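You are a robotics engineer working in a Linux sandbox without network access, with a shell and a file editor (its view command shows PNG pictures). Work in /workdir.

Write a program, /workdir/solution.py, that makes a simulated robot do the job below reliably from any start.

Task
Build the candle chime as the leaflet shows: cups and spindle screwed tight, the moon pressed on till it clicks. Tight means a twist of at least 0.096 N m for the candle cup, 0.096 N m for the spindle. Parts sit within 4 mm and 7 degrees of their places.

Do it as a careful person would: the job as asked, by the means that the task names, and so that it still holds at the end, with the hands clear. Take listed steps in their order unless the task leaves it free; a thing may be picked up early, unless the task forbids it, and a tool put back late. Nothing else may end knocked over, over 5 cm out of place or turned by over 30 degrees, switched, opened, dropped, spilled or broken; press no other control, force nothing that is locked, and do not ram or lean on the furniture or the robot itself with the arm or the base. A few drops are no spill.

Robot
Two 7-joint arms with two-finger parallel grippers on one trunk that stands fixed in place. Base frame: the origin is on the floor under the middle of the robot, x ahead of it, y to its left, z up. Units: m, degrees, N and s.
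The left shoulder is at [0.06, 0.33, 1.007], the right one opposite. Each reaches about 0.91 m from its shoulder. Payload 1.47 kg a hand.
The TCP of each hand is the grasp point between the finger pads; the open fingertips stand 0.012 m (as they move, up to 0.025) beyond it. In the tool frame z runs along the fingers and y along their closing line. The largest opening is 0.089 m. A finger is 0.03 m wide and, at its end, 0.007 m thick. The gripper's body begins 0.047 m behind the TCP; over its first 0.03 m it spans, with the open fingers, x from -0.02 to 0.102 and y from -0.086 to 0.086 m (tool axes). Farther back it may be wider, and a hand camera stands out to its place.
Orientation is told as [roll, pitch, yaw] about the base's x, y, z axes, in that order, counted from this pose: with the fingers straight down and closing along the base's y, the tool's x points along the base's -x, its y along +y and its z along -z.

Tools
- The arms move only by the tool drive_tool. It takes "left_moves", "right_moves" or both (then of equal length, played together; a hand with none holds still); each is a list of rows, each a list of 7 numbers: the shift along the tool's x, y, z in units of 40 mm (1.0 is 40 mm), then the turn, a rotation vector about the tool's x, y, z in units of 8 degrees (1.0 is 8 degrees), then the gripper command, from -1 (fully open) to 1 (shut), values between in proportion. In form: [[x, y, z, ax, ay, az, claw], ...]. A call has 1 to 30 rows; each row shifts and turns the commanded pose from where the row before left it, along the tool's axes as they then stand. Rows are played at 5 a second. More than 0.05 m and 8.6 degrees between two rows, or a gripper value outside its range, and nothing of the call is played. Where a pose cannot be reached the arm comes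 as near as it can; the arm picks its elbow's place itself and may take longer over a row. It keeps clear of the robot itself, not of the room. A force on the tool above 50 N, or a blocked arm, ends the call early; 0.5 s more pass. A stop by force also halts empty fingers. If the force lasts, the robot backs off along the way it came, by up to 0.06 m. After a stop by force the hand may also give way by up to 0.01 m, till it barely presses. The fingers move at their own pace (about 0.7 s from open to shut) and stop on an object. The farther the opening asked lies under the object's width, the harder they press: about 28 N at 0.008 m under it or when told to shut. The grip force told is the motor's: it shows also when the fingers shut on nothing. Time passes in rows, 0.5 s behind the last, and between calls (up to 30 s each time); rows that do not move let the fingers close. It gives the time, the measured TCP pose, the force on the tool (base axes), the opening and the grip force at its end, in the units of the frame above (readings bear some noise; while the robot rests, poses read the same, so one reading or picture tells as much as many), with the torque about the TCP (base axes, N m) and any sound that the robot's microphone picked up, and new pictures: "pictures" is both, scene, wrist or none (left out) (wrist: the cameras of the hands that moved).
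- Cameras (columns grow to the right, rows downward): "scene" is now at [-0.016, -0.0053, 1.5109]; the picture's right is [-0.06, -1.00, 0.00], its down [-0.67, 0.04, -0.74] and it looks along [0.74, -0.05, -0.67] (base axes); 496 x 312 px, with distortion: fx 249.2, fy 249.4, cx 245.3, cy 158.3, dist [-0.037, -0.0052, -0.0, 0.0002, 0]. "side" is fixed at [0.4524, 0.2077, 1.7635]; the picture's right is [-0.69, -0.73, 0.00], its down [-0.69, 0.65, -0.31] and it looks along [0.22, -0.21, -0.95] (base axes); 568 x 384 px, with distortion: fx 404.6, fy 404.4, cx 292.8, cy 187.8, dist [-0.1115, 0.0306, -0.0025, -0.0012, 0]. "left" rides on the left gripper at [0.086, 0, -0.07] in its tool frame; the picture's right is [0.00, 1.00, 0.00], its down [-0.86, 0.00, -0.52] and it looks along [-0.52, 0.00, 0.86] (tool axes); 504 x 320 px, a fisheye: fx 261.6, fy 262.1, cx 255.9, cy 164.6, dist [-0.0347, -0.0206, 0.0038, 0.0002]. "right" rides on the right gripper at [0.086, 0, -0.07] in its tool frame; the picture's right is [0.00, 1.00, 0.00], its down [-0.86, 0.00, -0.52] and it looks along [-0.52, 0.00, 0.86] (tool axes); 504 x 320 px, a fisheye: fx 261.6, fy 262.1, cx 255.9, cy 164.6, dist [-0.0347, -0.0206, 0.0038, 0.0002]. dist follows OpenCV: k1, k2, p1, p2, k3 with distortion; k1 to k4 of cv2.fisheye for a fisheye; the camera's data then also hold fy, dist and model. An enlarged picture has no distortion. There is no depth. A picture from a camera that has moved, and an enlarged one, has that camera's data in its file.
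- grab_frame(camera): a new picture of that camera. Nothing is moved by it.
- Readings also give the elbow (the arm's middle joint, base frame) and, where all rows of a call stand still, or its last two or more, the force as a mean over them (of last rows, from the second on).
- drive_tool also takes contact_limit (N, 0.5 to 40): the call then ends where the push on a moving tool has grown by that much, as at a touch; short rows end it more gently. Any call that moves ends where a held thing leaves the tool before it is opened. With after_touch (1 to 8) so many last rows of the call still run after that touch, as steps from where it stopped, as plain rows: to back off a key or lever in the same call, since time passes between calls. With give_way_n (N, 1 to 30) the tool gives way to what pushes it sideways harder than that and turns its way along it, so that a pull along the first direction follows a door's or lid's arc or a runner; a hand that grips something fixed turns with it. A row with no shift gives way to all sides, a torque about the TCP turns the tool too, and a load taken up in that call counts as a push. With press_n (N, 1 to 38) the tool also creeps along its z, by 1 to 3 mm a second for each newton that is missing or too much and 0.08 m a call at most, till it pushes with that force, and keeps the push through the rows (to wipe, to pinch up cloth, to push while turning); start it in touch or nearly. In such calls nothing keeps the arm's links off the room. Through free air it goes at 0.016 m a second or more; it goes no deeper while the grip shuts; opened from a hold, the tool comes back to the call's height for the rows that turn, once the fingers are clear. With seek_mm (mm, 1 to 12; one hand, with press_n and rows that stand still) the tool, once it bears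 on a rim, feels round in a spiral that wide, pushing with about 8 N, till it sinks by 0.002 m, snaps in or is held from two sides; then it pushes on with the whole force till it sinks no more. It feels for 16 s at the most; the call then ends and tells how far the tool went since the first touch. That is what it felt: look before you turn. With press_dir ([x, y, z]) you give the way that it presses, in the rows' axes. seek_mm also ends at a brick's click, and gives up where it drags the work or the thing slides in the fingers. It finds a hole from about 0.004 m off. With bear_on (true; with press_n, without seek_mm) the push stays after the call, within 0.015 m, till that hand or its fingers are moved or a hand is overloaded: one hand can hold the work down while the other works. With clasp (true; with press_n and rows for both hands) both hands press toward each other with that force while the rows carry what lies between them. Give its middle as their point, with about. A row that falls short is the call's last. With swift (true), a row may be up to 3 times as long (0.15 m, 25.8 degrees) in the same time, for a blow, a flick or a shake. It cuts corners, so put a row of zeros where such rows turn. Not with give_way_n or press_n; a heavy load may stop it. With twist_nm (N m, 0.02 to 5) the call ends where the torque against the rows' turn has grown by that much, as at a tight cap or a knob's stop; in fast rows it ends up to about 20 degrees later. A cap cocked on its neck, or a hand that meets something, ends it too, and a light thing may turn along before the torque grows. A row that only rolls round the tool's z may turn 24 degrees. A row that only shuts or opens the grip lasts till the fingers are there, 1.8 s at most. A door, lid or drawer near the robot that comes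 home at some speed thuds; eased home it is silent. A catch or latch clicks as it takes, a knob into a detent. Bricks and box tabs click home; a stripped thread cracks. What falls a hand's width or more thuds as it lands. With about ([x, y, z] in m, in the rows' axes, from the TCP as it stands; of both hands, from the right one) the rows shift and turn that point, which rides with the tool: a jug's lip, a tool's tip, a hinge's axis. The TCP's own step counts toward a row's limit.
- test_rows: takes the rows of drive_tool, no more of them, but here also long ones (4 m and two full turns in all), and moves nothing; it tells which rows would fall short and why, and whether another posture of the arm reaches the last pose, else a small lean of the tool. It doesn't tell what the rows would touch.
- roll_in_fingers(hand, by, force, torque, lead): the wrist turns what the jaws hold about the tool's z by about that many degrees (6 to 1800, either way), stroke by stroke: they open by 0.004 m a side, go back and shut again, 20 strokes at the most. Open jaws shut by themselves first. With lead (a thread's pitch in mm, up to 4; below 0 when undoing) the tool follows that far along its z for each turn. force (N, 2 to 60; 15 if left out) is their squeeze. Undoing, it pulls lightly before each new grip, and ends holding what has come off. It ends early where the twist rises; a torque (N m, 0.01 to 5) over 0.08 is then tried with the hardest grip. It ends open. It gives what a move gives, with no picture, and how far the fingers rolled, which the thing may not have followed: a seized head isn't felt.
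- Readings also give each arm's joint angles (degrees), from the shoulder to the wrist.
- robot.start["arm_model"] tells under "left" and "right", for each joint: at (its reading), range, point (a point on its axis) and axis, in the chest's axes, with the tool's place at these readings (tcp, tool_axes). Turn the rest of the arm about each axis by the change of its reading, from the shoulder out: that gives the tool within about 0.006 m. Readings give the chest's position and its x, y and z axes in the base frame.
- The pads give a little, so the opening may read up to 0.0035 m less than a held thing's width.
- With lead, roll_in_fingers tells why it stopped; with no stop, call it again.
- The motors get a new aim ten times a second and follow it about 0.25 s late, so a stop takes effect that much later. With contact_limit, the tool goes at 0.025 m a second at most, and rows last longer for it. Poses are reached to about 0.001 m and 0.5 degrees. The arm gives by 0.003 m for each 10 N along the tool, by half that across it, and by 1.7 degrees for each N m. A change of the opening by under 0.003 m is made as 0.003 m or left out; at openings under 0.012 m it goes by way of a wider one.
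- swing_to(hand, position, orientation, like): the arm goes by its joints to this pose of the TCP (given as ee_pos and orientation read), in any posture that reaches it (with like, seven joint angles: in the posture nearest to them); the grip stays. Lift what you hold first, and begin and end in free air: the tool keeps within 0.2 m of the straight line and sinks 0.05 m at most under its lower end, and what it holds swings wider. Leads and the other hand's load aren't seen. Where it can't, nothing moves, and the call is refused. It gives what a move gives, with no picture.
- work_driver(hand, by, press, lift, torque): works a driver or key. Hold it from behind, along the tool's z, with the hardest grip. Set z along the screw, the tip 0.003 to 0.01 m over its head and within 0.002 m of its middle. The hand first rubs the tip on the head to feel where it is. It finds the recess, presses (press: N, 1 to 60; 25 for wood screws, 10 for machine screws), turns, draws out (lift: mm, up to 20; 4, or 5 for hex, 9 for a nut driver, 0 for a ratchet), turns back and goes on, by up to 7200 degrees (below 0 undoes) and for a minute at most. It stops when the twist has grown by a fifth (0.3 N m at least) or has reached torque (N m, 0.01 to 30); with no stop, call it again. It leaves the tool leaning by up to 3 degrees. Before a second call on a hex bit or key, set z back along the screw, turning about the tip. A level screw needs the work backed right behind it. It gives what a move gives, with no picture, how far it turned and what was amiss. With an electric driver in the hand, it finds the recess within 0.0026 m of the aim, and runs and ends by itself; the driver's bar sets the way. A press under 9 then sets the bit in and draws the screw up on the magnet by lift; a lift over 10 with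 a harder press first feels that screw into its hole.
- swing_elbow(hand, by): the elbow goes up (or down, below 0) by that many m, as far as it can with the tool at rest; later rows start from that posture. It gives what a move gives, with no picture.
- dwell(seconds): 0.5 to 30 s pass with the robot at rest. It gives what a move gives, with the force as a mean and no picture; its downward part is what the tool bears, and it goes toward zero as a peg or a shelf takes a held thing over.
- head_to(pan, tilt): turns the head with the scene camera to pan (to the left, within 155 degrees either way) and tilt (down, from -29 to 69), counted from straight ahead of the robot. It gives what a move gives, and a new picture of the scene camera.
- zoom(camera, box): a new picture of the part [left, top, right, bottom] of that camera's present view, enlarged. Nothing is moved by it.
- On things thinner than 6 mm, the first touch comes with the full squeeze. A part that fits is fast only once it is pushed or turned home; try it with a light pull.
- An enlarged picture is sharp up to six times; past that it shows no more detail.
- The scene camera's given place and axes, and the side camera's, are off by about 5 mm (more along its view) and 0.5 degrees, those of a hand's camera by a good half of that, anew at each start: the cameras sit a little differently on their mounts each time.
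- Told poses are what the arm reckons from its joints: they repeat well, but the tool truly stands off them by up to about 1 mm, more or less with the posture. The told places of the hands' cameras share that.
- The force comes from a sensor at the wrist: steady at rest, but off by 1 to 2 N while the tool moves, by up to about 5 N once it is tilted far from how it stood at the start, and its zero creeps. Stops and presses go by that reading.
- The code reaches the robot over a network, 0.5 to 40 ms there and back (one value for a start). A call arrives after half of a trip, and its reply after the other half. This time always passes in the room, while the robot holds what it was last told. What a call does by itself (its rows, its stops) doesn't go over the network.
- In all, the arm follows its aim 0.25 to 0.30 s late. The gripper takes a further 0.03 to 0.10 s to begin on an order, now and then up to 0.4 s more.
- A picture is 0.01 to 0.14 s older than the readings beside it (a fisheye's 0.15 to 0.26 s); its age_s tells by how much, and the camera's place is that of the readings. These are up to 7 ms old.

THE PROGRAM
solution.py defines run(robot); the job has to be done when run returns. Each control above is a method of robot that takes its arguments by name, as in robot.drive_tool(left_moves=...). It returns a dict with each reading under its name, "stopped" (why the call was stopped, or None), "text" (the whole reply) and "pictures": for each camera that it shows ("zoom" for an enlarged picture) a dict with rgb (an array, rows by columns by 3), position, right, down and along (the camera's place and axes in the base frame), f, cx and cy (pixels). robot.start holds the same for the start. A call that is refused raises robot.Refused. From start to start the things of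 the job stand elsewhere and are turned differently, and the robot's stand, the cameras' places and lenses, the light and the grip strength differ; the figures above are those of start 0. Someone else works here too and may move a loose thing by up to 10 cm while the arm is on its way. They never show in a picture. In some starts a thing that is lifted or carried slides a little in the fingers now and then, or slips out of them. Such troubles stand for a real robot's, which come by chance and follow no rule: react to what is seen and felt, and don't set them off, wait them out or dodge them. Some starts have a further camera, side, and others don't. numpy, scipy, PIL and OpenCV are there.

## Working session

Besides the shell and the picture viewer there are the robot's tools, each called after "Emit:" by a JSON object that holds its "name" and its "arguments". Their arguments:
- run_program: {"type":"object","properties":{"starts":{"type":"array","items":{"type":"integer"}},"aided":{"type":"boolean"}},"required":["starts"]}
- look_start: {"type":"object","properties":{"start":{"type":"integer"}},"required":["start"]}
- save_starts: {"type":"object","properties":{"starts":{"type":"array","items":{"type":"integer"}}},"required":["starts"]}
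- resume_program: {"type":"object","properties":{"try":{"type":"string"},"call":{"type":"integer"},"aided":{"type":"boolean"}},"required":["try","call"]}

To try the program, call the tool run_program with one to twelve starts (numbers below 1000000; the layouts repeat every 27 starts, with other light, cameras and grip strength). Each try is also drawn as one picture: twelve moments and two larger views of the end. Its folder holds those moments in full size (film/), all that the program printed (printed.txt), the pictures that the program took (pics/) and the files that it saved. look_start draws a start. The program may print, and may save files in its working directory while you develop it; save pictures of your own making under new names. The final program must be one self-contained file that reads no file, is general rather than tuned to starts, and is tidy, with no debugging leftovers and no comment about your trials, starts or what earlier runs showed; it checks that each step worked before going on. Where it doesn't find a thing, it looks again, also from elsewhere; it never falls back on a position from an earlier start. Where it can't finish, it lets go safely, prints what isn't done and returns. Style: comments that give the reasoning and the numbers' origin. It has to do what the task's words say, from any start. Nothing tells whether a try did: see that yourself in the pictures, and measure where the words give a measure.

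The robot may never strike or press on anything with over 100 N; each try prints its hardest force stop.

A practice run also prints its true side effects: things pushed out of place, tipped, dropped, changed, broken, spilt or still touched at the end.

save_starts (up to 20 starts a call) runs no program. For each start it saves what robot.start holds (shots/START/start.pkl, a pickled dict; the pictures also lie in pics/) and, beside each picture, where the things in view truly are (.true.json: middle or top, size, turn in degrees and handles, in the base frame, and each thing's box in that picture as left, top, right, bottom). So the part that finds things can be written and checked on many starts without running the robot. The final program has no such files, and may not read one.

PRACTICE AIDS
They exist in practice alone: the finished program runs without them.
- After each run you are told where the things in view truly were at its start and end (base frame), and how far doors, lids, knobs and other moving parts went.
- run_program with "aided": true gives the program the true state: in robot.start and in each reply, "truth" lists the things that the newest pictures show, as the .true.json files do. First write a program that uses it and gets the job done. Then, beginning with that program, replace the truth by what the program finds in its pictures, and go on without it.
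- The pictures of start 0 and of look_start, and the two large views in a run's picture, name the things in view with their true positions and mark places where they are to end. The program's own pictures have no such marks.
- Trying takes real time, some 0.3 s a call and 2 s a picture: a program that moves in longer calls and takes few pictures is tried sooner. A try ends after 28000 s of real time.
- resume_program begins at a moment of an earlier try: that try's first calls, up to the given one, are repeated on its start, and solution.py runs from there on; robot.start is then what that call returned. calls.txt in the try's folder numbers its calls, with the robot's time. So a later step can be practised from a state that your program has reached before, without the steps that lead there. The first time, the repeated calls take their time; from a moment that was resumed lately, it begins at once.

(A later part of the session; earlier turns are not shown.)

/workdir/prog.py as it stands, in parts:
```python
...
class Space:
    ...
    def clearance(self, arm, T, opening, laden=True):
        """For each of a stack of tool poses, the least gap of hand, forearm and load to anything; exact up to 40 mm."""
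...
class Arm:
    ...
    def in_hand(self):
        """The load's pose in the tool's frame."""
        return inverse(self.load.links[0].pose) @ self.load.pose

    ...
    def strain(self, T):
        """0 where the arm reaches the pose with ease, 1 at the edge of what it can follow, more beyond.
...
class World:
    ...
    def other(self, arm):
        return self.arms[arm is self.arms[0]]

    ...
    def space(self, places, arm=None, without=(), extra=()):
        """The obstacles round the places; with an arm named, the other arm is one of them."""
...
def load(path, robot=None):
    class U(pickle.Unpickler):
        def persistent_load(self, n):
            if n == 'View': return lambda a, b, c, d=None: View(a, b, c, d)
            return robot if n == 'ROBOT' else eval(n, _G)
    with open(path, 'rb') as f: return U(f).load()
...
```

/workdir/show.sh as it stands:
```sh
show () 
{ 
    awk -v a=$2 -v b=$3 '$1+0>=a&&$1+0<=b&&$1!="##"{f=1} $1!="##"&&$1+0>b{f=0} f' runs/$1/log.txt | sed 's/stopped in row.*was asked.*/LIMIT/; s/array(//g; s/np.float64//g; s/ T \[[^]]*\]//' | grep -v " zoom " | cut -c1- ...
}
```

```bash
cd /workdir; cat build.sh; cat exp.py; cat exp_drop.py; cat dev.py; cat sub.py
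```

```text
#!/bin/bash
# build.sh [experiment file]: prog.py = the program + harness; solution.py = that + the experiment, or the program alone
cd /workdir; cat src/[a-z]_*.py dev.py > prog.py
cat src/[a-z]_*.py | grep -v '^ *note(' > final.py
if [ -n "$1" ]; then cat prog.py "$1" > solution.py; else cp final.py solution.py; fi
def run(robot): dev_run(robot)
GO_ON = True
_insert = Job.insert
def _drop_insert(self, plan, seat):
    """Lets the part fall once, at a random tilt, before the real insertion."""
    rng = np.random.default_rng(int(abs(self.robot.start['left_ee_pos'][0] * 1e4 + self.robot.n)))
    chance = {CUP: .5, CANDLE: .4, STRIKER: .5}.get(seat.kind, 1)
    if seat.tried or rng.random() > chance: return _insert(self, plan, seat)
    arm = plan.arm; seat.tried = True
    self.go_home(self.other(arm))
    space = self.space([arm.aim[:3, 3]], arm); N = 3000
    big = seat.kind in (CARRIER, VANE)
    T = tool_axes(rng.uniform(-100, 100, N), rng.uniform(-20, 70, N)) @ turn(x=rng.uniform(-50, 50, N))
    p = arm.aim[:3, 3] + rng.normal(0, (0.04, 0.07, 0), (N, 3)); p[:, 2] = self.table + rng.uniform(0.05, 0.2, N)
    T = pose(p) @ T
    part = T @ arm.in_hand; mid = apply(part, seat.kind.mesh.middle[None])[:, 0]
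    tilt = angle(part[:, :3, 2], UP); local = apply(inverse(self.tray.pose), mid)
    ok = (arm.strain(T) < 0.7) & (abs(local[:, 0]) < 0.09) & (abs(local[:, 1]) < 0.31) & (length(mid[:, :2] - self.base.pose[:2, 3]) > 0.1) & (tilt < (35 if big else 180)) & (tilt > (0 if big else 25))
    T, mid, tilt = T[ok][:300], mid[ok][:300], tilt[ok][:300]
    ok = (space.clearance(arm, T, 60) > 0.02) & (space.clearance(arm, T @ move(z=-STAND_OFF), 60) > 0.02)
    if not ok.any(): return _insert(self, plan, seat)
    k = np.flatnonzero(ok); k = k[:4][mid[k[:4], 2].argmin()]
    self.travel(arm, T[k], rest=0)
    arm.load = None; arm.set_fingers(min(60, plan.opening + 10), rest=5)
    raise Trouble(f"DROP {seat.kind.name} at {(mid[k] / MM).round()} tilt {tilt[k]:.0f}")
Job.insert = _drop_insert
def run(robot): dev_run(robot)


# ================================================================ DEV HARNESS
import pickle, time as _time, os as _os, sys as _sys
np.set_printoptions(precision=2, suppress=True, linewidth=170)
_G = globals()
def _names():
    d = {}
    for k, v in _G.items():
        if isinstance(v, (Kind, Mesh)): d[id(v)] = k
        if isinstance(v, Kind):
            d[id(v.mesh)] = k + '.mesh'
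            if v.holder: d[id(v.holder)] = k + '.holder'
    return d
def save(path, obj):
    names = _names()
    class P(pickle.Pickler):
        def persistent_id(self, o):
            if hasattr(type(o), 'IS_ROBOT'): return 'ROBOT'
            if isinstance(o, type) and _G.get(o.__name__) is o: return o.__name__
            return names.get(id(o))
        def reducer_override(self, o):
            if isinstance(o, View):
                return _G['View'], (dict(rgb=o.rgb, f=o.f, cx=o.centre[0], cy=o.centre[1]), o.links, o.screens, o.palette)
            return NotImplemented
    with open(path, 'wb') as f: P(f).dump(obj)
def load(path, robot=None):
    class U(pickle.Unpickler):
        def persistent_load(self, n):
            if n == 'View': return lambda a, b, c, d=None: View(a, b, c, d)
            return robot if n == 'ROBOT' else eval(n, _G)
    with open(path, 'rb') as f: return U(f).load()
class Spy:
    """Counts calls, keeps the last reply and the truth."""
    IS_ROBOT = True
    def __init__(s, robot): s.r, s.start, s.Refused, s.n, s.t, s.truth, s.log = robot, robot.start, robot.Refused, 0, 0, [], open('log.txt', 'w', 1)
    def __getattr__(s, name):
        f = getattr(s.r, name)
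        def call(**k):
            out = f(**k); s.n += 1; s.t = out.get('t', s.t); s.truth = out.get('truth') or s.truth
            h = 'left' if 'left_moves' in k else 'right' if 'right_moves' in k else None
            if h:
                known = ('left', 'right', 't:', 'chest', 'head', 'stopped', 'truth')
                extra = ' '.join(x for x in out['text'].split('\n') if not x.startswith(known))
                print(s.n, 't', out['t'], h[0], len(k[h + '_moves']), {a: b for a, b in k.items() if 'moves' not in a} or '', 'p', out[h + '_ee_pos'], 'F', out.get(h + '_mean force', out[h + '_force']),
                      'T', out[h + '_torque'], 'w', out[h + '_width'], 'j', np.round(out[h + '_joint angles']).astype(int).tolist(), (out['stopped'] or '')[:150], extra[:200], file=s.log)
            else: print(s.n, name, k, *([out['t'], np.round(out[k['hand'] + '_joint angles']).astype(int).tolist(), out[k['hand'] + '_ee_pos'], out['stopped'] or ''] if 'hand' in k else []), file=s.log)
            return out
        return call
JOB = None
def note(robot, *a, views=None, things=None, plan=None, quiet=0):
    if quiet: return
    if a[0] == 'TROUBLE' and not isinstance(a[1], Trouble):
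        import traceback; print(traceback.format_exc()[-900:])
    if plan:
        p = plan; T = p.path[[0, -1]] @ p.hold
        a += (p.arm.name, 'w', p.grip.width, 'cost %.1f lean %.0f' % (p.cost, np.arctan2(p.hold[2, 0], -p.hold[2, 2]) / DEG), 'head', wrap(bearing(T[:, :3, 1]) + 90).round(), 'centre', (p.centre / MM).round(1), 'op %.0f' % p.opening)
    print('##', *a, file=robot.log if robot else None)
    if a[0] == 'TROUBLE': print('call', robot.n, end=' ')
    if views and robot:
        others = [t for t in JOB.things if t not in things]
        sheet('v%04d_%s.jpg' % (robot.n, a[0]), [draw(v, things, others) for v in views], len(views))
        save('m%04d.pk' % robot.n, (JOB, views, things))
def draw(view, things, around=(), scale=1):
    im = cv2.resize(view.rgb, None, fx=scale, fy=scale, interpolation=cv2.INTER_CUBIC).copy()
    sc = view.screens_of([*things, *around])
    for t in things:
        p = view.outline(t.mesh, t.pose, sc, 300)
        for u, v in (view.pixels(apply(t.pose, t.mesh.points[p])) + .5) * scale - .5:
            cv2.circle(im, (int(round(u)), int(round(v))), 0, (255, 0, 0), -1)
    return im
def sheet(path, ims, cols):
    from PIL import Image
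    h, w = max(i.shape[0] for i in ims), max(i.shape[1] for i in ims)
    o = Image.new('RGB', (w * cols, h * -(-len(ims) // cols)))
    for k, i in enumerate(ims): o.paste(Image.fromarray(i), (w * (k % cols), h * (k // cols)))
    o.save(path, quality=92)
STOP_AFTER, SKIP, GO_ON = 99, (), False
def dev_run(robot, checkpoint=None):
    import traceback
    global JOB
    robot, wall = Spy(robot), _time.time()
    try:
        if checkpoint:
            job, steps = load(checkpoint, robot); robot.n = int(checkpoint[:-3].rsplit('_', 1)[1]); JOB = job
        else:
            JOB = job = Job(robot); job.persist(job.prepare)
            steps = [(s[0].__name__, *s[1:]) for s in job.steps() if s[1].kind not in SKIP][:STOP_AFTER]
        while steps:
            note(robot, '========', steps[0][0], steps[0][1].kind.name, 't', robot.t, 'wall', round(_time.time() - wall)); save('c%02d_%d.pk' % (len(steps), robot.n), (job, steps))
            if not job.persist(job.do, getattr(job, steps[0][0]), *steps[0][1:]):
                print('FAILED', steps[0][0], steps[0][1].kind.name)
                if steps[0][0] != 'align' and not GO_ON: break
                if steps[0][0] == 'fit': steps[1:] = [s for s in steps[1:] if steps[0][1].links[-1] not in s[1].links]
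            steps.pop(0)
        job.persist(job.leave)
    except Exception: print(traceback.format_exc()[-700:])
    print('built', len(JOB.built), 't', robot.t, 'calls', robot.n, 'wall', round(_time.time() - wall))
def sub(p, *pairs):
    if isinstance(pairs[0], str): pairs=list(zip(pairs[::2], pairs[1::2]))
    s=open(p).read()
    for a,b in pairs:
        assert s.count(a)==1, (p, a, s.count(a))
        s=s.replace(a,b)
    open(p,'w').write(s)
def between(p, a, b, new):
    s=open(p).read(); i=s.index(a); j=s.index(b,i) if b else len(s)
    open(p,'w').write(s[:i]+new+s[j:])
b,c,d,e,f,g=('src/'+n+'.py' for n in ('b_kit','c_vision','d_arm','e_world','f_plan','g_job'))
```

```bash
cd /workdir; . ./show.sh; show 031_start62 240 300
```

```text
240 t 507.0 l 18  p [0.6133, -0.0486, 0.8153] F [0.46, -0.07, 0.19] w 0.0364 j [8, 52, 24, 76, 22, 56, 23]  
241 t 510.3 r 12  p [0.6388, -0.1491, 0.8302] F [0.52, -0.31, -0.22] w 0.0364 j [17, 31, -12, 105, 65, 50, 4]  
## measure   {'base': (0.76, 1079), 'cup': (0.62, 147)} base [ 691.75 -140.51  749.14] -0.2 obs [[ 0.3, -0.9, -0.6])]
## check cup None evidence 0 [0. 0. 0.] [0. 0. 0.]
245 t 514.0 r 9  p [0.6048, -0.2873, 0.8324] F [0.16, -0.89, 0.21] w 0.0364 j [19, 43, -26, 80, 24, 83, 36]  
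## recognise cup 101 [-0.81  0.56 -0.2 ] 103 [-0.81  0.56 -0.2 ]
## refind cup 0.76 [ 620.6  -317.62  760.78] tilt 101.3 yaw -125
## plan cup right w 21 cost 2.9 lean -40 head [-36. 114.] centre [ 0.   0.  27.3] op 31
247 t 541.8 l 15  p [0.5901, 0.3974, 1.0466] F [0.1, -0.4, 0.3] w 0.0364 j [-14, 11, 8, 90, -1, 79, -6]  
248 t 542.5 r 1  p [0.6047, -0.2872, 0.8325] F [0.26, -0.73, 0.33] w 0.0304 j [19, 43, -26, 80, 24, 83, 36]  
249 t 544.8 r 7  p [0.5792, -0.276, 0.8145] F [0.0, -0.6, 0.0] w 0.0304 j [68, 31, -56, 130, -15, 19, 71]  
250 swing_elbow {'hand': 'right', 'by': 0.02518609978188402} 546.1 [45, 21, -34, 128, -43, 26, 91] [0.5794, -0.2758, 0.8146] 
251 t 547.3 r 3  p [0.5795, -0.2758, 0.8146] F [0.54, -0.46, -0.23] w 0.0304 j [45, 21, -34, 128, -43, 26, 91]  
252 t 548.5 r 3  p [0.5681, -0.2728, 0.8061] F [0.5, -0.3, 0.0] w 0.0304 j [65, 28, -48, 132, -85, 28, 137]  
253 swing_elbow {'hand': 'right', 'by': 0.016815178421121235} 549.6 [48, 22, -29, 132, -90, 37, 137] [0.5681, -0.2717, 0.8069] 
254 t 550.8 r 3  p [0.568, -0.2718, 0.8067] F [0.31, -0.53, -0.18] w 0.0304 j [48, 22, -29, 132, -90, 37, 137]  
255 t 552.2 r 4  p [0.5647, -0.2712, 0.804] F [0.5, -0.73, -0.12] w 0.0304 j [52, 25, -29, 133, -97, 44, 147]  
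## refind cup 0.68 [ 621.06 -318.08  761.61] tilt 101.4 yaw -124
257 t 553.2 r 1  p [0.57, -0.2752, 0.801] F [0.2, -0.6, -0.2] w 0.0304 j [51, 26, -29, 132, -98, 43, 147]  
258 t 556.2 r 12 {'contact_limit': 5} p [0.6018, -0.3022, 0.7791] F [0.3, -0.4, 0.0] w 0.0304 j [46, 33, -30, 126, -103, 38, 151]  
259 t 557.2 r 1  p [0.6021, -0.3022, 0.7785] F [0.36, -0.36, -0.03] w 0.02 j [46, 33, -30, 126, -103, 38, 151]  
260 t 558.4 r 3  p [0.6013, -0.3021, 0.7933] F [0.0, -0.6, -1.2] w 0.02 j [46, 30, -30, 127, -102, 39, 149]  
261 t 563.9 l 20  p [0.3073, -0.1114, 0.8146] F [0.0, 0.4, -0.9] w 0.0364 j [39, 34, 46, 123, -88, 79, 38]  
262 swing_elbow {'hand': 'left', 'by': 0.022069347838044706} 565.1 [59, 26, 23, 123, -81, 67, 37] [0.3074, -0.111, 0.8153] 
263 t 566.3 l 3  p [0.3074, -0.111, 0.8152] F [0.05, 0.36, -0.7] w 0.0364 j [59, 26, 23, 123, -81, 67, 37]  
264 t 575.6 r 28  p [0.6404, -0.0785, 0.8161] F [0.73, -0.19, -0.97] w 0.02 j [34, 49, 2, 76, -43, 72, -58]  
## measure   {'base': (0.64, 1034), 'cup': (0.65, 653)} base [ 692.84 -142.71  747.59] -0.0 ('held', [-0.9,  0.3,  2. ,  0.4, -0.6, -0.4]), 0.0) obs [[ 1. , -2.4,  1.6])]
268 t 578.4 r 6  p [0.6405, -0.0784, 0.804] F [0.56, -0.39, -0.65] w 0.02 j [34, 49, 2, 77, -43, 69, -57]  
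## measure   {'base': (0.62, 940), 'cup': (0.61, 669)} base [ 693.59 -143.59  747.57] -0.4 ('held', [-1.4,  0.2,  2.3,  0.6, -1.1, -0.4]), 0.0) obs [[ 1.2, -2.3,  1.9])]
272 t 580.5 r 3  p [0.6405, -0.0784, 0.8041] F [0.55, -0.45, -0.5] w 0.02 j [34, 49, 2, 77, -43, 69, -57]  
273 t 582.3 r 8 {'contact_limit': 3} p [0.6412, -0.0781, 0.8004] F [0.2, -0.5, -0.5] w 0.02 j [34, 49, 2, 77, -43, 69, -57] LIMIT
274 t 583.5 r 3  p [0.6413, -0.0781, 0.8005] F [0.07, -0.48, -0.5] w 0.02 j [34, 49, 2, 77, -43, 69, -57]  
## stall 7.2 [-0.48 -0.03  0.  ]
275 t 584.9 r 5 {'contact_limit': 3} p [0.6409, -0.0789, 0.8001] F [-0.4, -0.2, -0.6] w 0.02 j [34, 49, 2, 77, -43, 69, -57] LIMIT
276 t 586.1 r 3  p [0.6412, -0.0789, 0.8003] F [-0.21, -0.43, -0.58] w 0.02 j [34, 49, 2, 77, -43, 69, -57]  
## stall 6.8 [-0.76  0.02 -0.08]
277 t 587.4 r 4 {'contact_limit': 3} p [0.6409, -0.0788, 0.8] F [-0.1, -0.3, -0.6] w 0.02 j [34, 49, 2, 77, -43, 69, -56] LIMIT
278 t 588.6 r 3  p [0.6406, -0.0788, 0.8001] F [-0.39, -0.52, -0.17] w 0.02 j [34, 49, 2, 78, -43, 68, -56]  
## stall 6.7 [-0.94 -0.07  0.33]
279 t 589.9 r 4 {'contact_limit': 3} p [0.6404, -0.0787, 0.7997] F [0.1, -0.4, -0.1] w 0.02 j [34, 49, 2, 78, -43, 68, -56] LIMIT
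280 t 591.1 r 3  p [0.6405, -0.0788, 0.7998] F [-0.15, -0.34, -0.54] w 0.02 j [34, 49, 2, 78, -43, 68, -56]  
## stall 6.4 [-0.7   0.11 -0.04]
281 t 592.4 r 4 {'contact_limit': 3} p [0.64, -0.0794, 0.7995] F [0.2, -0.2, -0.3] w 0.02 j [34, 49, 2, 78, -43, 68, -56] LIMIT
282 t 593.6 r 3  p [0.64, -0.0793, 0.7995] F [0.01, -0.44, -0.47] w 0.02 j [34, 49, 2, 78, -43, 68, -56]  
## stall 6.1 [-0.54  0.01  0.03]
283 t 596.0 r 9  p [0.6407, -0.0794, 0.816] F [0.51, -0.66, -0.84] w 0.02 j [34, 47, 2, 78, -43, 69, -57]  
284 t 599.4 l 10  p [0.2881, -0.1672, 0.8385] F [0.2, 0.6, -0.6] w 0.0364 j [24, 95, 90, 117, -143, 137, 18]  
285 swing_elbow {'hand': 'left', 'by': 0.2537877384374465} 600.3 [24, 95, 90, 118, -143, 137, 18] [0.2882, -0.1672, 0.8386] 
286 t 601.5 l 3  p [0.2882, -0.1672, 0.8385] F [0.1, 0.61, -0.7] w 0.0364 j [24, 95, 90, 118, -143, 137, 18]  
## no way left 60 None
287 t 602.4 l 2  p [0.2882, -0.1681, 0.8395] F [0.0, 0.4, -0.7] w 0.0364 j [24, 95, 90, 117, -143, 137, 18]  
288 swing_elbow {'hand': 'left', 'by': 0.25300763845726526} 603.3 [24, 95, 90, 117, -143, 137, 18] [0.2882, -0.1681, 0.8395] 
289 t 604.5 l 3  p [0.2882, -0.1681, 0.8395] F [0.1, 0.52, -0.65] w 0.0364 j [24, 95, 90, 117, -143, 137, 18]  
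## no way left 120 None
290 t 605.3 l 2  p [0.2882, -0.1681, 0.8395] F [0.1, 0.5, -0.6] w 0.0364 j [24, 95, 90, 117, -143, 137, 18]  
291 swing_elbow {'hand': 'left', 'by': 0.25300763845726526} 606.2 [24, 95, 90, 117, -143, 137, 18] [0.2882, -0.1681, 0.8395] 
292 t 607.4 l 3  p [0.2882, -0.1681, 0.8395] F [0.11, 0.51, -0.65] w 0.0364 j [24, 95, 90, 117, -143, 137, 18]  
## no way left 120 None
293 t 608.3 l 2  p [0.2882, -0.1681, 0.8395] F [0.2, 0.4, -0.6] w 0.0364 j [24, 95, 90, 117, -143, 137, 18]  
294 swing_elbow {'hand': 'left', 'by': 0.25300763845726526} 609.2 [24, 95, 90, 117, -143, 137, 18] [0.2882, -0.1681, 0.8395] 
295 t 610.4 l 3  p [0.2882, -0.1681, 0.8395] F [0.11, 0.52, -0.67] w 0.0364 j [24, 95, 90, 117, -143, 137, 18]  
## no way left 240 None
## TROUBLE the left hand finds no free way (None)
## no way left 60 None
## no way left 120 None
## no way left 120 None
## no way left 240 None
## TROUBLE the left hand finds no free way (None)
## no way left 60 None
## no way left 120 None
## no way left 120 None
## no way left 240 None
## TROUBLE the left hand finds no free way (None)
## no way left 60 None
## no way left 120 None
## no way left 120 None
## no way left 240 None
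## TROUBLE the left hand finds no free way (None)
## ======== fit cup t 610.4 wall 1192
## no way left 60 None
## no way left 120 None
## no way left 120 None
## no way left 240 None
## TROUBLE the left hand finds no free way (None)
## no way left 60 None
296 t 641.4 l 2  p [0.2918, -0.099, 0.8652] F [0.2, 0.4, -0.6] w 0.0364 j [22, 93, 91, 123, -138, 151, 18]  
297 swing_elbow {'hand': 'left', 'by': 0.25994194559747463} 642.5 [23, 81, 87, 121, -121, 142, 28] [0.2917, -0.0992, 0.8649] 
298 t 643.7 l 3  p [0.2917, -0.0992, 0.8649] F [-0.16, 0.6, -0.8] w 0.0364 j [23, 81, 87, 121, -122, 142, 28]  
299 t 644.7 l 2  p [0.2962, -0.03, 0.8886] F [-0.4, 0.7, -0.9] w 0.0364 j [20, 80, 88, 127, -113, 153, 31]  
300 swing_elbow {'hand': 'left', 'by': 0.20639079573592656} 646.6 [61, 24, 29, 126, -72, 96, 34] [0.2962, -0.0291, 0.8885] 
```

```bash
cd /workdir; cat el.py; ls runs/031_start62 | grep -v '^[vmc][0-9]' ; ls runs/031_start62/film; cat runs/031_start38/printed.txt | cut -c1-200 | head -70
```

```text
import re,sys,numpy as np,pickle
from scipy.spatial.transform import Rotation as R
M=pickle.load(open('shots/0/start.pkl','rb'))['arm_model']
CH=np.array([0,0,1.0072])
def fk(h,q):
    m=M[h]; T=np.eye(4); pts=[]; ax=[]
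    for a,p,w,x in zip(m['at'],m['point'],m['axis'],q):
        p=np.array(p); w=np.array(w)/np.linalg.norm(w)
        pts.append(T[:3,:3]@p+T[:3,3]); ax.append(T[:3,:3]@w)
        A=np.eye(4); A[:3,:3]=R.from_rotvec(w*np.radians(x-a)).as_matrix(); A[:3,3]=p-A[:3,:3]@p
        T=T@A
    E=np.eye(4); E[:3,:3]=R.from_matrix(np.array(m['tool_axes']).T).as_matrix(); E[:3,3]=m['tcp']
    E=T@E; pts=np.array(pts); ax=np.array(ax)
    J=np.r_[np.cross(ax,E[:3,3]-pts).T,ax.T]
    E[:3,3]+=CH
    return E,J,pts+CH
def swivel(h,q):
    _,_,p=fk(h,q); s,e,w=p[1],p[3],p[5]
    o=(w-s)/np.linalg.norm(w-s); up=np.array([0,0,1.])-o*o[2]; up/=np.linalg.norm(up)
    v=e-s-o*((e-s)@o)
    return np.degrees(np.arctan2(np.cross(up,v)@o,up@v))
def calls(run):
    out=[]
    for l in open(f'runs/{run}/log.txt'):
        m=re.match(r'(\d+) t (\S+) ([lr]) (\d+) (.*?) p \[(.*?)\].* j \[(.*?)\](.*)',l)
        if m: out.append((int(m[1]),'left' if m[3]=='l' else 'right',int(m[4]),m[5],np.array(eval(m[7]),float),m[8])); continue
        m=re.match(r"(\d+) (swing_\w+) \{'hand': '(\w+)'.*\} \S+ \[(.*?)\]",l)
        if m: out.append((int(m[1]),m[3],0,m[2],np.array(eval(m[4]),float),''))
    return out
RUNS='025_start3 025_start4 025_start12 025_start13 027_start27 027_start28 027_start29 027_start32'.split()
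if __name__=='__main__':
  for run in RUNS:
    last={}
    for n,h,rows,opt,q,txt in calls(run):
        s=swivel(h,q)
        if h in last and rows and abs(s)>45:
            print(run,n,h[0],rows,opt[:18],last[h].astype(int),q.astype(int),'sw %.0f -> %.0f'%(swivel(h,last[h]),s),'elb z %.2f'%fk(h,q)[2][3][2])
        last[h]=q
calls.txt
film
film.png
log.txt
pics
printed.txt
solution.py
00_0s.png
01_52s.png
02_197s.png
03_306s.png
04_474s.png
05_751s.png
06_1176s.png
07_1466s.png
08_1825s.png
09_2262s.png
10_3164s.png
11_3595s.png
call 139 trouble: DROP cup at [ 654. -205.  893.] tilt 41
call 259 trouble: DROP cup at [632. 177. 900.] tilt 48
call 451 trouble: DROP column at [647. 162. 829.] tilt 44
call 522 trouble: DROP bell bar at [ 789. -148.  870.] tilt 45
call 596 trouble: DROP spindle at [ 651. -197.  863.] tilt 51
call 794 trouble: DROP candle at [623. 199. 827.] tilt 49
call 902 trouble: DROP candle at [741. 254. 856.] tilt 27
call 948 trouble: the candle is no longer where it was seen
call 995 trouble: the candle is no longer where it was seen
call 1021 trouble: the candle is no longer where it was seen
call 1043 trouble: no hand can get at the candle
FAILED fit candle
call 1066 trouble: the fingers shut to 26 mm instead of 36
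call 1093 trouble: DROP bell at [ 633. -173.  823.] tilt 45
call 1176 trouble: DROP bell at [734.  79. 850.] tilt 35
call 1239 trouble: DROP star carrier at [ 754. -256.  867.] tilt 23
call 1326 trouble: DROP striker at [ 636. -252.  838.] tilt 37
call 1360 trouble: the striker has left the fingers
call 1457 trouble: the striker has slipped too far in the fingers
call 1462 trouble: the left hand finds no free way (stopped in row 3 (left hand): the force on the tool passed its limit at 71 N (the readings are from after the stop); the commanded pose is now the m
call 1466 trouble: the left hand finds no free way (stopped in row 5 (left hand): the force on the tool passed its limit at 65 N (the readings are from after the stop); the commanded pose is now the m
FAILED fit striker
call 1470 trouble: the left hand finds no free way (stopped in row 3 (left hand): the arm was blocked (hand on something outside); the commanded pose is now the measured one)
call 1474 trouble: the left hand finds no free way (stopped in row 3 (left hand): the arm was blocked (hand on something outside); the commanded pose is now the measured one)
call 1478 trouble: the left hand finds no free way (stopped in row 3 (left hand): the force on the tool passed its limit at 55 N (the readings are from after the stop); the commanded pose is now the m
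call 1482 trouble: the left hand finds no free way (stopped in row 4 (left hand): the arm was blocked (hand on something outside); the commanded pose is now the measured one)
call 1486 trouble: the left hand finds no free way (stopped in row 2 (left hand): the arm was blocked (hand on something outside); the commanded pose is now the measured one)
FAILED fit striker
call 1490 trouble: the left hand finds no free way (stopped in row 2 (left hand): the arm was blocked (hand on something outside); the commanded pose is now the measured one)
call 1494 trouble: the left hand finds no free way (stopped in row 2 (left hand): the arm was blocked; the commanded pose is now the measured one)
call 1498 trouble: the left hand finds no free way (stopped in row 2 (left hand): the arm was blocked; the commanded pose is now the measured one)
call 1502 trouble: the left hand finds no free way (stopped in row 2 (left hand): the arm was blocked (hand on something outside); the commanded pose is now the measured one)
call 1506 trouble: the left hand finds no free way (stopped in row 2 (left hand): the arm was blocked (hand on something outside); the commanded pose is now the measured one)
FAILED align star carrier
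call 1514 trouble: the left hand finds no free way (None)
call 1526 trouble: the left hand finds no free way (None)
call 1536 trouble: the left hand finds no free way (stopped in row 2 (left hand): the arm was blocked (hand on something outside); the commanded pose is now the measured one)
call 1544 trouble: the left hand finds no free way (None)
call 1550 trouble: the left hand finds no free way (None)
FAILED align striker
call 1556 trouble: the left hand finds no free way (stopped in row 2 (left hand): the arm was blocked; the commanded pose is now the measured one)
call 1560 trouble: the left hand finds no free way (stopped in row 2 (left hand): the arm was blocked (hand on something outside); the commanded pose is now the measured one)
call 1564 trouble: the left hand finds no free way (None)
call 1568 trouble: the left hand finds no free way (None)
call 1572 trouble: the left hand finds no free way (None)
FAILED fit vane wheel
call 1576 trouble: the left hand finds no free way (None)
call 1580 trouble: the left hand finds no free way (stopped in row 2 (left hand): the arm was blocked (hand on something outside); the commanded pose is now the measured one)
call 1584 trouble: the left hand finds no free way (None)
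call 1588 trouble: the left hand finds no free way (None)
call 1592 trouble: the left hand finds no free way (None)
FAILED fit moon
call 1596 trouble: the left hand finds no free way (None)
call 1600 trouble: the left hand finds no free way (None)
call 1604 trouble: the left hand finds no free way (None)
call 1608 trouble: the left hand finds no free way (None)
call 1612 trouble: the left hand finds no free way (None)
FAILED align star carrier
call 1616 trouble: the left hand finds no free way (None)
call 1620 trouble: the left hand finds no free way (None)
call 1624 trouble: the left hand finds no free way (None)
call 1628 trouble: the left hand finds no free way (None)
call 1632 trouble: the left hand finds no free way (None)
FAILED align striker
call 1636 trouble: the left hand finds no free way (None)
call 1640 trouble: the left hand finds no free way (stopped in row 2 (left hand): the arm was blocked (hand on something outside); the commanded pose is now the measured one)
call 1644 trouble: the left hand finds no free way (stopped in row 2 (left hand): the arm was blocked (hand on something outside); the commanded pose is now the measured one)
call 1648 trouble: the left hand finds no free way (None)
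call 1654 trouble: the left hand finds no free way (None)
built 14 t 3596.7 calls 1654 wall 5456
```

```bash
cd /workdir; . ./show.sh; show 031_start38 1425 1470 300
```

```text
1425 t 3301.1 l 19 {'contact_limit': 3} p [0.7207, 0.0486, 0.9753] F [0.2, 0.9, 1.8] w 0.0034 j [10, 36, 3, 79, 56, 54, -91] LIMIT
1426 t 3302.3 l 3  p [0.7205, 0.0477, 0.9758] F [0.01, 1.18, 1.93] w 0.0034 j [10, 36, 3, 79, 56, 54, -91]  
## stall 59.5 [0.61 1.33 2.13]
1427 t 3303.4 l 19 {'contact_limit': 3} p [0.7208, 0.0483, 0.9754] F [0.2, 0.7, 2.2] w 0.0034 j [10, 36, 4, 79, 56, 54, -92] LIMIT
1428 t 3304.5 l 3  p [0.7207, 0.0478, 0.9757] F [0.08, 0.49, 1.74] w 0.0034 j [10, 36, 4, 79, 56, 54, -92]  
## stall 59.4 [0.68 0.64 1.94]
1429 t 3307.1 l 10  p [0.7202, 0.0474, 0.9938] F [-0.43, 0.07, -0.39] w 0.0034 j [10, 35, 3, 78, 54, 56, -90]  
1430 t 3321.9 r 30  p [0.5254, -0.0507, 1.0538] F [-2.7, -1.7, 1.2] w 0.0141 j [16, 11, 24, 92, -22, 78, -24]  
1431 t 3325.4 r 15  p [0.6151, 0.0045, 1.0404] F [-2.71, -2.26, 2.03] w 0.0141 j [11, 16, 29, 98, -44, 47, -102]  
## measure   {'base': (0.79, 409), 'colu': (0.67, 182), 'spin': (0.8, 311), 'star': (0.73, 841), 'stri': (0.66, 357)} base [691.52 -40.4  749.62] -0.6 ('lean', [-0.2,  0.1])) ('held', [-0.8,  0.2, -0.5,  0.2, -0.1,  0.2]), 0.7) obs [[ 1.2,  0. , -0.6])]
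1435 t 3329.4 l 6  p [0.7252, 0.045, 0.9846] F [-0.2, -0.16, 0.11] w 0.0034 j [10, 39, 3, 73, 51, 59, -89]  
## measure   {'base': (0.81, 408), 'colu': (0.69, 181), 'spin': (0.78, 301), 'star': (0.69, 775), 'stri': (0.69, 255)} base [691.42 -40.56 749.5 ] -0.8 ('lean', [-0.1, -0. ])) ('held', [-0.7,  0.1, -0.5,  0.2, -0.1,  0.3]), 0.7) obs [[0.6, 0. , 0.3])]
1439 t 3332.6 l 3  p [0.7252, 0.045, 0.9846] F [-0.21, -0.1, 0.06] w 0.0034 j [10, 39, 3, 73, 51, 59, -89]  
1440 t 3335.9 l 13 {'contact_limit': 3} p [0.7274, 0.0453, 0.9753] F [-0.6, -0.1, 0.6] w 0.0034 j [9, 41, 4, 71, 52, 61, -90] LIMIT
1441 t 3337.0 l 3  p [0.7264, 0.0445, 0.976] F [-0.45, 0.22, 1.15] w 0.0034 j [9, 41, 4, 71, 53, 61, -90]  
## stall 61.0 [-0.24  0.32  1.09]
1442 t 3338.6 l 3 {'contact_limit': 3} p [0.7273, 0.0454, 0.9752] F [-0.1, 0.7, 2.0] w 0.0034 j [8, 41, 4, 71, 53, 61, -91] LIMIT
1443 t 3339.7 l 3  p [0.7265, 0.0455, 0.9754] F [0.07, 0.65, 2.25] w 0.0034 j [8, 41, 4, 71, 53, 61, -91]  
## stall 60.5 [0.28 0.75 2.19]
1444 t 3340.8 l 3 {'contact_limit': 3} p [0.7277, 0.0456, 0.9751] F [0.4, 1.4, 4.5] w 0.0034 j [8, 41, 4, 71, 53, 61, -91]  
1445 t 3342.0 l 18 {'contact_limit': 3} p [0.7275, 0.046, 0.975] F [0.4, 0.9, 2.5] w 0.0034 j [8, 41, 4, 72, 53, 60, -91] LIMIT
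1446 t 3343.1 l 3  p [0.7272, 0.0453, 0.9754] F [0.38, 0.92, 2.58] w 0.0034 j [9, 41, 4, 71, 52, 61, -90]  
## stall 60.4 [0.59 1.02 2.52]
1447 t 3344.3 l 19 {'contact_limit': 3} p [0.7269, 0.0455, 0.9754] F [0.3, 0.8, 2.4] w 0.0034 j [8, 41, 4, 72, 52, 60, -91] LIMIT
1448 t 3345.4 l 3  p [0.7271, 0.0449, 0.9756] F [0.06, 0.74, 1.83] w 0.0034 j [8, 41, 4, 70, 52, 61, -90]  
## stall 60.7 [0.27 0.84 1.77]
1449 t 3346.8 l 19 {'contact_limit': 3} p [0.7269, 0.0448, 0.968] F [-0.1, 0.6, 0.1] w 0.0034 j [8, 42, 5, 71, 52, 61, -91] LIMIT
1450 t 3348.0 l 3  p [0.727, 0.0447, 0.9684] F [-0.2, 0.42, 0.1] w 0.0034 j [8, 42, 5, 71, 52, 61, -91]  
## stall 53.4 [0.01 0.52 0.04]
1451 t 3350.9 l 12  p [0.7266, 0.0442, 0.9933] F [-0.31, -0.14, -0.23] w 0.0034 j [8, 40, 4, 69, 51, 63, -88]  
1452 t 3361.8 r 30  p [0.6643, -0.0471, 1.1044] F [-2.2, -2.5, 2.4] w 0.0141 j [11, 30, 11, 60, 16, 76, 70]  
1453 t 3365.0 r 13  p [0.7628, -0.0429, 1.0516] F [-2.31, -3.24, 3.27] w 0.0141 j [9, 32, 10, 79, 49, 36, 113]  
1454 t 3366.4 l 4  p [0.7283, 0.0443, 0.994] F [-0.42, -0.28, -0.37] w 0.0034 j [8, 41, 5, 69, 52, 62, -89]  
## measure  SPUN {'base': (0.89, 107), 'colu': (0.65, 43), 'spin': (0.74, 337), 'star': (0.71, 651), 'stri': (0.68, 858)} base [691.91 -40.48 749.71] -0.7 ('lean', [-0.3, -2.1])) ('held', [-0.5,  0.1, -0.4,  0.3,  0.1,  0.4]), 0.9) obs [[ 1. ,  0.6, -1.3])]
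## TROUBLE the striker has slipped too far in the fingers
1458 t 3375.4 r 17  p [0.5905, -0.3965, 1.047] F [-2.1, -2.2, 1.5] w 0.0141 j [-15, 11, 9, 90, -2, 79, -6]  
1459 t 3378.3 l 7  p [0.7193, -0.0477, 0.9203] F [-1.1, -1.5, 2.9] w 0.0034 j [15, 44, 8, 93, 133, 54, -170] stopped in row 7 (left hand): the force on the tool passed its limit at 63 N (the readings are from after the stop); the commanded pose is now the mea stops so far: 1, the hardest at 63 N
## no way left 60 stopped in row 7 (left hand): the force on the tool passed its limit at 63 N (the readings are from after the stop); the commanded pose is now the measured one
1460 t 3379.8 l 10  p [0.724, -0.0493, 0.9224] F [-1.3, 2.2, 3.4] w 0.0034 j [14, 45, 8, 92, 133, 56, -167] stopped in row 4 (left hand): the force on the tool passed its limit at 59 N (the readings are from after the stop); the commanded pose is now the mea stops so far: 2, the hardest at 63 N
## no way left 120 stopped in row 4 (left hand): the force on the tool passed its limit at 59 N (the readings are from after the stop); the commanded pose is now the measured one
1461 t 3381.5 l 9  p [0.7348, -0.0555, 0.9269] F [-1.1, -1.2, 1.7] w 0.0034 j [12, 51, 12, 89, 139, 64, -167] stopped in row 5 (left hand): the force on the tool passed its limit at 64 N (the readings are from after the stop); the commanded pose is now the mea stops so far: 3, the hardest at 64 N
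## no way left 120 stopped in row 5 (left hand): the force on the tool passed its limit at 64 N (the readings are from after the stop); the commanded pose is now the measured one
1462 t 3382.7 l 6  p [0.7391, -0.0703, 0.9324] F [-1.5, -1.9, 1.8] w 0.0034 j [26, 52, -3, 88, 154, 72, -173] stopped in row 3 (left hand): the force on the tool passed its limit at 71 N (the readings are from after the stop); the commanded pose is now the mea stops so far: 4, the hardest at 71 N
## no way left 240 stopped in row 3 (left hand): the force on the tool passed its limit at 71 N (the readings are from after the stop); the commanded pose is now the measured one
## TROUBLE the left hand finds no free way (stopped in row 3 (left hand): the force on the tool passed its limit at 71 N (the readings are from after the stop); the commanded pose is now the measured one)
1463 t 3384.7 l 9  p [0.741, -0.0635, 0.9262] F [-1.7, 0.8, 4.1] w 0.0034 j [24, 53, 0, 89, 156, 72, -170] stopped in row 4 (left hand): the force on the tool passed its limit at 72 N (the readings are from after the stop); the commanded pose is now the mea stops so far: 5, the hardest at 72 N
## no way left 60 stopped in row 4 (left hand): the force on the tool passed its limit at 72 N (the readings are from after the stop); the commanded pose is now the measured one
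1464 t 3386.1 l 9  p [0.7414, -0.0625, 0.926] F [-1.9, 0.2, 4.5] w 0.0034 j [23, 53, 1, 89, 157, 72, -170] stopped in row 4 (left hand): the force on the tool passed its limit at 70 N (the readings are from after the stop); the commanded pose is now the mea stops so far: 6, the hardest at 72 N
## no way left 120 stopped in row 4 (left hand): the force on the tool passed its limit at 70 N (the readings are from after the stop); the commanded pose is now the measured one
1465 t 3387.5 l 9  p [0.7415, -0.0625, 0.9257] F [-2.0, 1.3, 5.5] w 0.0034 j [23, 52, 2, 89, 157, 71, -170] stopped in row 4 (left hand): the force on the tool passed its limit at 73 N (the readings are from after the stop); the commanded pose is now the mea stops so far: 7, the hardest at 73 N
## no way left 120 stopped in row 4 (left hand): the force on the tool passed its limit at 73 N (the readings are from after the stop); the commanded pose is now the measured one
1466 t 3389.2 l 9  p [0.725, -0.0774, 0.9283] F [-2.6, -1.7, -0.5] w 0.0034 j [23, 55, 4, 89, 159, 80, -170] stopped in row 5 (left hand): the force on the tool passed its limit at 65 N (the readings are from after the stop); the commanded pose is now the mea stops so far: 8, the hardest at 73 N
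## no way left 240 stopped in row 5 (left hand): the force on the tool passed its limit at 65 N (the readings are from after the stop); the commanded pose is now the measured one
## TROUBLE the left hand finds no free way (stopped in row 5 (left hand): the force on the tool passed its limit at 65 N (the readings are from after the stop); the commanded pose is now the measured one)
## ======== fit striker t 3389.2 wall 5012
1467 t 3391.1 l 8  p [0.7169, -0.1079, 0.9226] F [-6.2, -3.9, -3.3] w 0.0034 j [30, 62, 0, 83, 168, 87, -174] stopped in row 5 (left hand): the force on the tool passed its limit at 60 N (the readings are from after the stop); the commanded pose is now the mea the left wrist leant on something, up t
## no way left 60 stopped in row 5 (left hand): the force on the tool passed its limit at 60 N (the readings are from after the stop); the commanded pose is now the measured one
1468 t 3392.2 l 8  p [0.7158, -0.0968, 0.9229] F [-0.9, -0.6, -0.4] w 0.0034 j [28, 62, 1, 84, 166, 89, -174] stopped in row 2 (left hand): the arm was blocked; the commanded pose is now the measured one the left wrist leant on something, up to 21 N hardest press of base, trunk or arm so far: 58 N s
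## no way left 120 stopped in row 2 (left hand): the arm was blocked; the commanded pose is now the measured one
1469 t 3393.2 l 8  p [0.7155, -0.0952, 0.9265] F [-1.0, -0.6, -0.7] w 0.0034 j [28, 62, 1, 84, 166, 90, -174] stopped in row 2 (left hand): the arm was blocked (hand on something outside); the commanded pose is now the measured one the left wrist leant on something, up to 39 N hardest press of base,
## no way left 120 stopped in row 2 (left hand): the arm was blocked (hand on something outside); the commanded pose is now the measured one
1470 t 3394.3 l 8  p [0.7225, -0.0955, 0.9254] F [-1.1, -0.6, -0.7] w 0.0034 j [29, 63, 0, 83, 168, 89, -175] stopped in row 3 (left hand): the arm was blocked (hand on something outside); the commanded pose is now the measured one the left wrist leant on something, up to 52 N hardest press of base,
## no way left 240 stopped in row 3 (left hand): the arm was blocked (hand on something outside); the commanded pose is now the measured one
## TROUBLE the left hand finds no free way (stopped in row 3 (left hand): the arm was blocked (hand on something outside); the commanded pose is now the measured one)
```

```bash
cd /workdir; . ./show.sh; show 031_start38 1362 1426 260 | grep -v "^[0-9]* t .* [lr] 3  p"; ls runs/031_start38 | grep '^v14'
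```

```text
1362 t 3105.0 r 16  p [0.5899, -0.396, 1.0467] F [-2.2, -1.5, 0.5] w 0.016 j [1, 11, -9, 90, 2, 79, -8]  
1366 t 3108.3 l 8  p [0.6466, 0.2489, 1.1282] F [-0.46, -0.32, 0.37] w 0.049 j [5, 3, 3, 96, -1, 56, 6]  
1368 t 3110.8 l 9  p [0.649, 0.0436, 1.12] F [-0.67, -0.35, 0.32] w 0.049 j [24, 18, 11, 80, -30, 63, 44]  
1370 t 3113.5 l 10  p [0.5913, 0.3957, 1.0478] F [-0.3, -0.7, 0.2] w 0.049 j [-5, 11, -3, 90, 0, 79, -8]  
1371 t 3115.5 r 6  p [0.6321, -0.3298, 1.1291] F [-2.44, -2.11, 2.01] w 0.016 j [2, 5, -7, 91, 12, 67, -5]  
1373 t 3118.1 r 9  p [0.6231, -0.1106, 1.1257] F [-2.73, -1.91, 1.46] w 0.016 j [20, 13, 4, 80, -8, 71, 26]  
1375 t 3120.3 r 8  p [0.5903, -0.3948, 1.0466] F [-2.5, -1.6, 1.1] w 0.016 j [-1, 11, -7, 90, 2, 79, -8]  
1376 t 3131.7 l 12  p [0.6891, 0.1011, 0.9701] F [0.08, -0.76, 0.06] w 0.049 j [-2, 32, 14, 83, 41, 60, -17]  
1377 t 3135.8 r 15  p [0.6606, 0.0003, 1.0128] F [-1.91, -2.33, 2.08] w 0.016 j [18, 28, 4, 82, 33, 55, 57]  
## measure   {'base': (0.82, 474), 'colu': (0.72, 121), 'spin': (0.72, 497), 'star': (0.74, 1117), 'stri': (0.72, 241)} base [692.57 -39.63 749.97] -1.0 ('lean', [-0.2, -0.2])) obs [[ 0.1,  0.4, -0.2])]
## check striker None evidence 0 [0. 0. 0.] [0. 0. 0.]
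1381 t 3157.1 r 14  p [0.5948, -0.2244, 0.823] F [-1.88, -1.93, 0.51] w 0.016 j [9, 36, -5, 90, 19, 72, 41]  
## recognise striker 97 [-0.59 -0.8   0.08] 96 [-0.59 -0.8   0.08]
## refind striker 0.69 [ 604.26 -262.04  751.54] tilt 85.3 yaw -35
## plan striker
## plan striker
## plan striker
## plan striker right w 3.5 cost 2.6 lean 85 head [-126. -126.] centre [ 0.   0.  52.7] op 16
## plan striker left w 3.5 cost 1.0 lean 40 head [-71. -71.] centre [0.  0.  8.7] op 20
1383 t 3189.5 l 9  p [0.5903, 0.3954, 1.0477] F [-0.1, -0.6, 0.5] w 0.049 j [-5, 11, -2, 90, 0, 79, -7]  
1384 t 3190.2 r 1  p [0.5947, -0.2244, 0.8231] F [-1.99, -1.83, 0.66] w 0.016 j [9, 36, -5, 90, 19, 72, 41]  
1385 t 3193.6 r 14  p [0.606, -0.2587, 0.8301] F [-2.34, -1.96, 0.82] w 0.016 j [30, 27, -25, 108, 15, 48, 124]  
## refind striker 0.61 [ 606.62 -263.22  752.54] tilt 84.1 yaw -37
## plan striker
## plan striker
## plan striker
## plan striker right w 3.5 cost 1.9 lean 84 head [-128. -128.] centre [ 0.  0. 50.] op 14
## plan striker left w 3.5 cost 1.3 lean 51 head [-76. -76.] centre [ 0.   0.  10.7] op 20
1387 t 3224.9 r 1  p [0.606, -0.2587, 0.8302] F [-2.5, -1.87, 0.82] w 0.0129 j [30, 27, -25, 108, 15, 48, 124]  
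1388 t 3226.4 r 4  p [0.6084, -0.261, 0.8299] F [-2.56, -1.83, 0.73] w 0.0129 j [30, 28, -25, 107, 15, 49, 126]  
## refind striker 0.57 [ 606.48 -263.19  752.41] tilt 84.2 yaw -37
1390 t 3228.6 r 1  p [0.6077, -0.2613, 0.8214] F [-2.7, -1.9, 0.8] w 0.0129 j [30, 28, -25, 107, 15, 48, 125]  
1391 t 3231.5 r 12 {'contact_limit': 5} p [0.6086, -0.2614, 0.7749] F [-2.6, -1.9, 0.9] w 0.0129 j [28, 33, -23, 108, 18, 43, 124]  
1392 t 3232.7 r 1  p [0.6086, -0.2615, 0.7749] F [-2.61, -1.82, 0.97] w 0.0034 j [28, 33, -23, 108, 19, 43, 123]  
1394 t 3247.9 r 30  p [0.5719, 0.0234, 1.0114] F [-2.2, -2.5, 1.6] w 0.0034 j [25, 23, 4, 83, 22, 68, -19]  
1395 t 3250.1 r 8  p [0.5767, 0.1138, 0.9936] F [-1.58, -2.16, 1.8] w 0.0034 j [13, 38, 17, 77, 52, 68, -48]  
1396 t 3251.0 l 1  p [0.5903, 0.3955, 1.0478] F [-0.14, -0.02, 0.05] w 0.0194 j [-5, 11, -2, 90, 0, 79, -7]  
1397 t 3255.4 l 19  p [0.5652, 0.1864, 0.9513] F [-0.9, -0.42, -0.22] w 0.0194 j [-18, 48, 9, 86, 66, 112, -93]  
## measure   {'stri': (0.72, 611)} base [692.57 -39.63 749.97] -1.0 ('held', [ 0.1, -0.1, -1. , -0. , -2.1, -0.3]), 0.5) obs [[ 0. , -0.4, -0.1])]
1400 t 3257.3 l 1  p [0.5652, 0.1864, 0.9514] F [-0.81, -0.41, -0.32] w 0.0194 j [-18, 48, 9, 86, 66, 112, -93]  
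1401 t 3258.7 l 4  p [0.5681, 0.1824, 0.9472] F [-0.96, -0.72, -0.01] w 0.0194 j [-18, 53, 11, 83, 67, 114, -96]  
## measure   {'stri': (0.73, 604)} base [692.57 -39.63 749.97] -1.0 ('held', [ 0.2, -0.1, -1. , -0. , -1.9, -0.3]), 0.5) obs [[ 0. , -0.4, -0.1])]
1404 t 3260.3 l 1  p [0.5645, 0.1749, 0.9493] F [-0.3, -0.5, -0.1] w 0.0194 j [-18, 51, 11, 84, 67, 113, -97]  
1405 t 3263.3 l 12 {'contact_limit': 5} p [0.5479, 0.132, 0.9563] F [-0.6, -0.3, -0.6] w 0.0194 j [-15, 47, 13, 92, 69, 109, -98]  
1406 t 3264.2 l 1  p [0.5479, 0.1318, 0.9564] F [-0.53, -0.43, -0.51] w 0.0034 j [-15, 47, 13, 91, 69, 109, -98]  
1407 t 3267.0 r 10  p [0.592, 0.0691, 1.0227] F [-1.9, -2.62, 1.84] w 0.0141 j [9, 36, 16, 76, 51, 74, -47]  
1408 t 3277.5 r 29  p [0.6549, -0.0141, 1.0561] F [-2.1, -3.1, 2.4] w 0.0141 j [6, 23, 10, 91, 66, 58, 132]  
1409 t 3280.5 l 12  p [0.7207, 0.048, 0.9984] F [0.09, -0.19, -0.22] w 0.0034 j [12, 34, 2, 78, 53, 55, -90]  
## measure  SPUN {'base': (0.79, 341), 'colu': (0.64, 141), 'spin': (0.78, 339), 'star': (0.75, 835), 'stri': (0.65, 350)} base [691.69 -40.04 749.82] -0.6 ('lean', [-0.1, -0. ])) ('held', [-0.7,  0.2, -0.5,  0.1, -0.1,  0.2]), 0.6) obs [[ 1.7,  0.2, -0. ])]
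1413 t 3286.5 l 7  p [0.7203, 0.0481, 0.9859] F [-0.58, -0.1, -0.11] w 0.0034 j [11, 35, 2, 79, 54, 54, -92]  
## measure   {'base': (0.78, 332), 'colu': (0.65, 149), 'spin': (0.75, 330), 'star': (0.72, 784), 'stri': (0.67, 336)} base [691.43 -40.5  749.63] -0.3 ('lean', [-0.2, -0.1])) ('held', [-0.8,  0.2, -0.5,  0.2, -0.2,  0.2]), 0.5) obs [[ 2.1, -0.2, -0.4])]
1418 t 3293.2 l 12 {'contact_limit': 3} p [0.7206, 0.0479, 0.9759] F [-0.5, 0.5, 1.6] w 0.0034 j [10, 36, 3, 79, 56, 54, -92] LIMIT
## stall 59.7 [0.06 0.4  1.27]
1420 t 3295.3 l 2 {'contact_limit': 3} p [0.7211, 0.048, 0.9754] F [-0.1, 1.3, 2.9] w 0.0034 j [10, 36, 3, 79, 56, 54, -92]  
1421 t 3296.5 l 18 {'contact_limit': 3} p [0.7211, 0.048, 0.9754] F [0.1, 0.8, 1.9] w 0.0034 j [10, 36, 3, 79, 56, 55, -92] LIMIT
## stall 59.4 [0.67 0.78 1.89]
1423 t 3298.8 l 19 {'contact_limit': 3} p [0.7211, 0.0483, 0.9752] F [0.1, 0.6, 2.0] w 0.0034 j [10, 36, 3, 79, 56, 54, -92] LIMIT
## stall 59.7 [0.61 1.04 2.16]
1425 t 3301.1 l 19 {'contact_limit': 3} p [0.7207, 0.0486, 0.9753] F [0.2, 0.9, 1.8] w 0.0034 j [10, 36, 3, 79, 56, 54, -91] LIMIT
## stall 59.5 [0.61 1.33 2.13]
v1403_measure.jpg
v1412_measure.jpg
v1416_measure.jpg
v1434_measure.jpg
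v1438_measure.jpg
v1457_measure.jpg
```

```bash
cd /workdir; grep -E "^(1457|1458|1459|1460) " runs/031_start38/calls.txt | cut -c1-1500; cat b3.py; cat > u1.py <<'EOF'
import sys
from prog import *
import prog
job, views, things = load('runs/031_start38/m1457.pk')
prog.JOB = job
arm = job.arms[0]; other = job.arms[1]
print(arm.aim.round(3), arm.width, arm.load.kind.name)
other.aim = other.home
sp = job.space([arm.aim[:3,3]], arm)
print('clear at start', sp.clearance(arm, arm.aim[None], arm.width), sp.clearance(arm, arm.aim[None], arm.width, laden=False), arm.strain(arm.aim[None]))
print(arm.in_hand.round(3))
EOF
python3 u1.py
```

```text
1457 3366.4 s zoom
1458 3375.4 s drive_tool
1459 3378.3 s drive_tool
1460 3379.8 s drive_tool
from b1 import *
import time, prog
r,n=sys.argv[1],int(sys.argv[2])
job,views,things=load(f'{r}/m{n:04d}.pk'); thing=things[0]; prog.JOB=job
ck=sorted(glob.glob(r+'/c*_*.pk'),key=lambda p:int(p.rsplit('_',1)[1][:-3])); ck=[p for p in ck if int(p.rsplit('_',1)[1][:-3])<=n][-1]
seat=load(ck)[1][0][1]
t=time.time(); job.recognise(thing,views); print(time.time()-t)
plans=job.plans_for(thing,seat); print(len(plans),time.time()-t)
[[ 0.16 -0.98  0.1   0.73]
 [-0.62 -0.18 -0.77  0.04]
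 [ 0.77  0.06 -0.64  0.99]
 [ 0.    0.    0.    1.  ]] 3.4 striker
clear at start [0.01] [0.01] [0.33]
[[ 0.2   0.6   0.77 -0.  ]
 [ 0.94 -0.33  0.01  0.  ]
 [ 0.26  0.73 -0.64  0.03]
 [ 0.    0.    0.    1.  ]]
```

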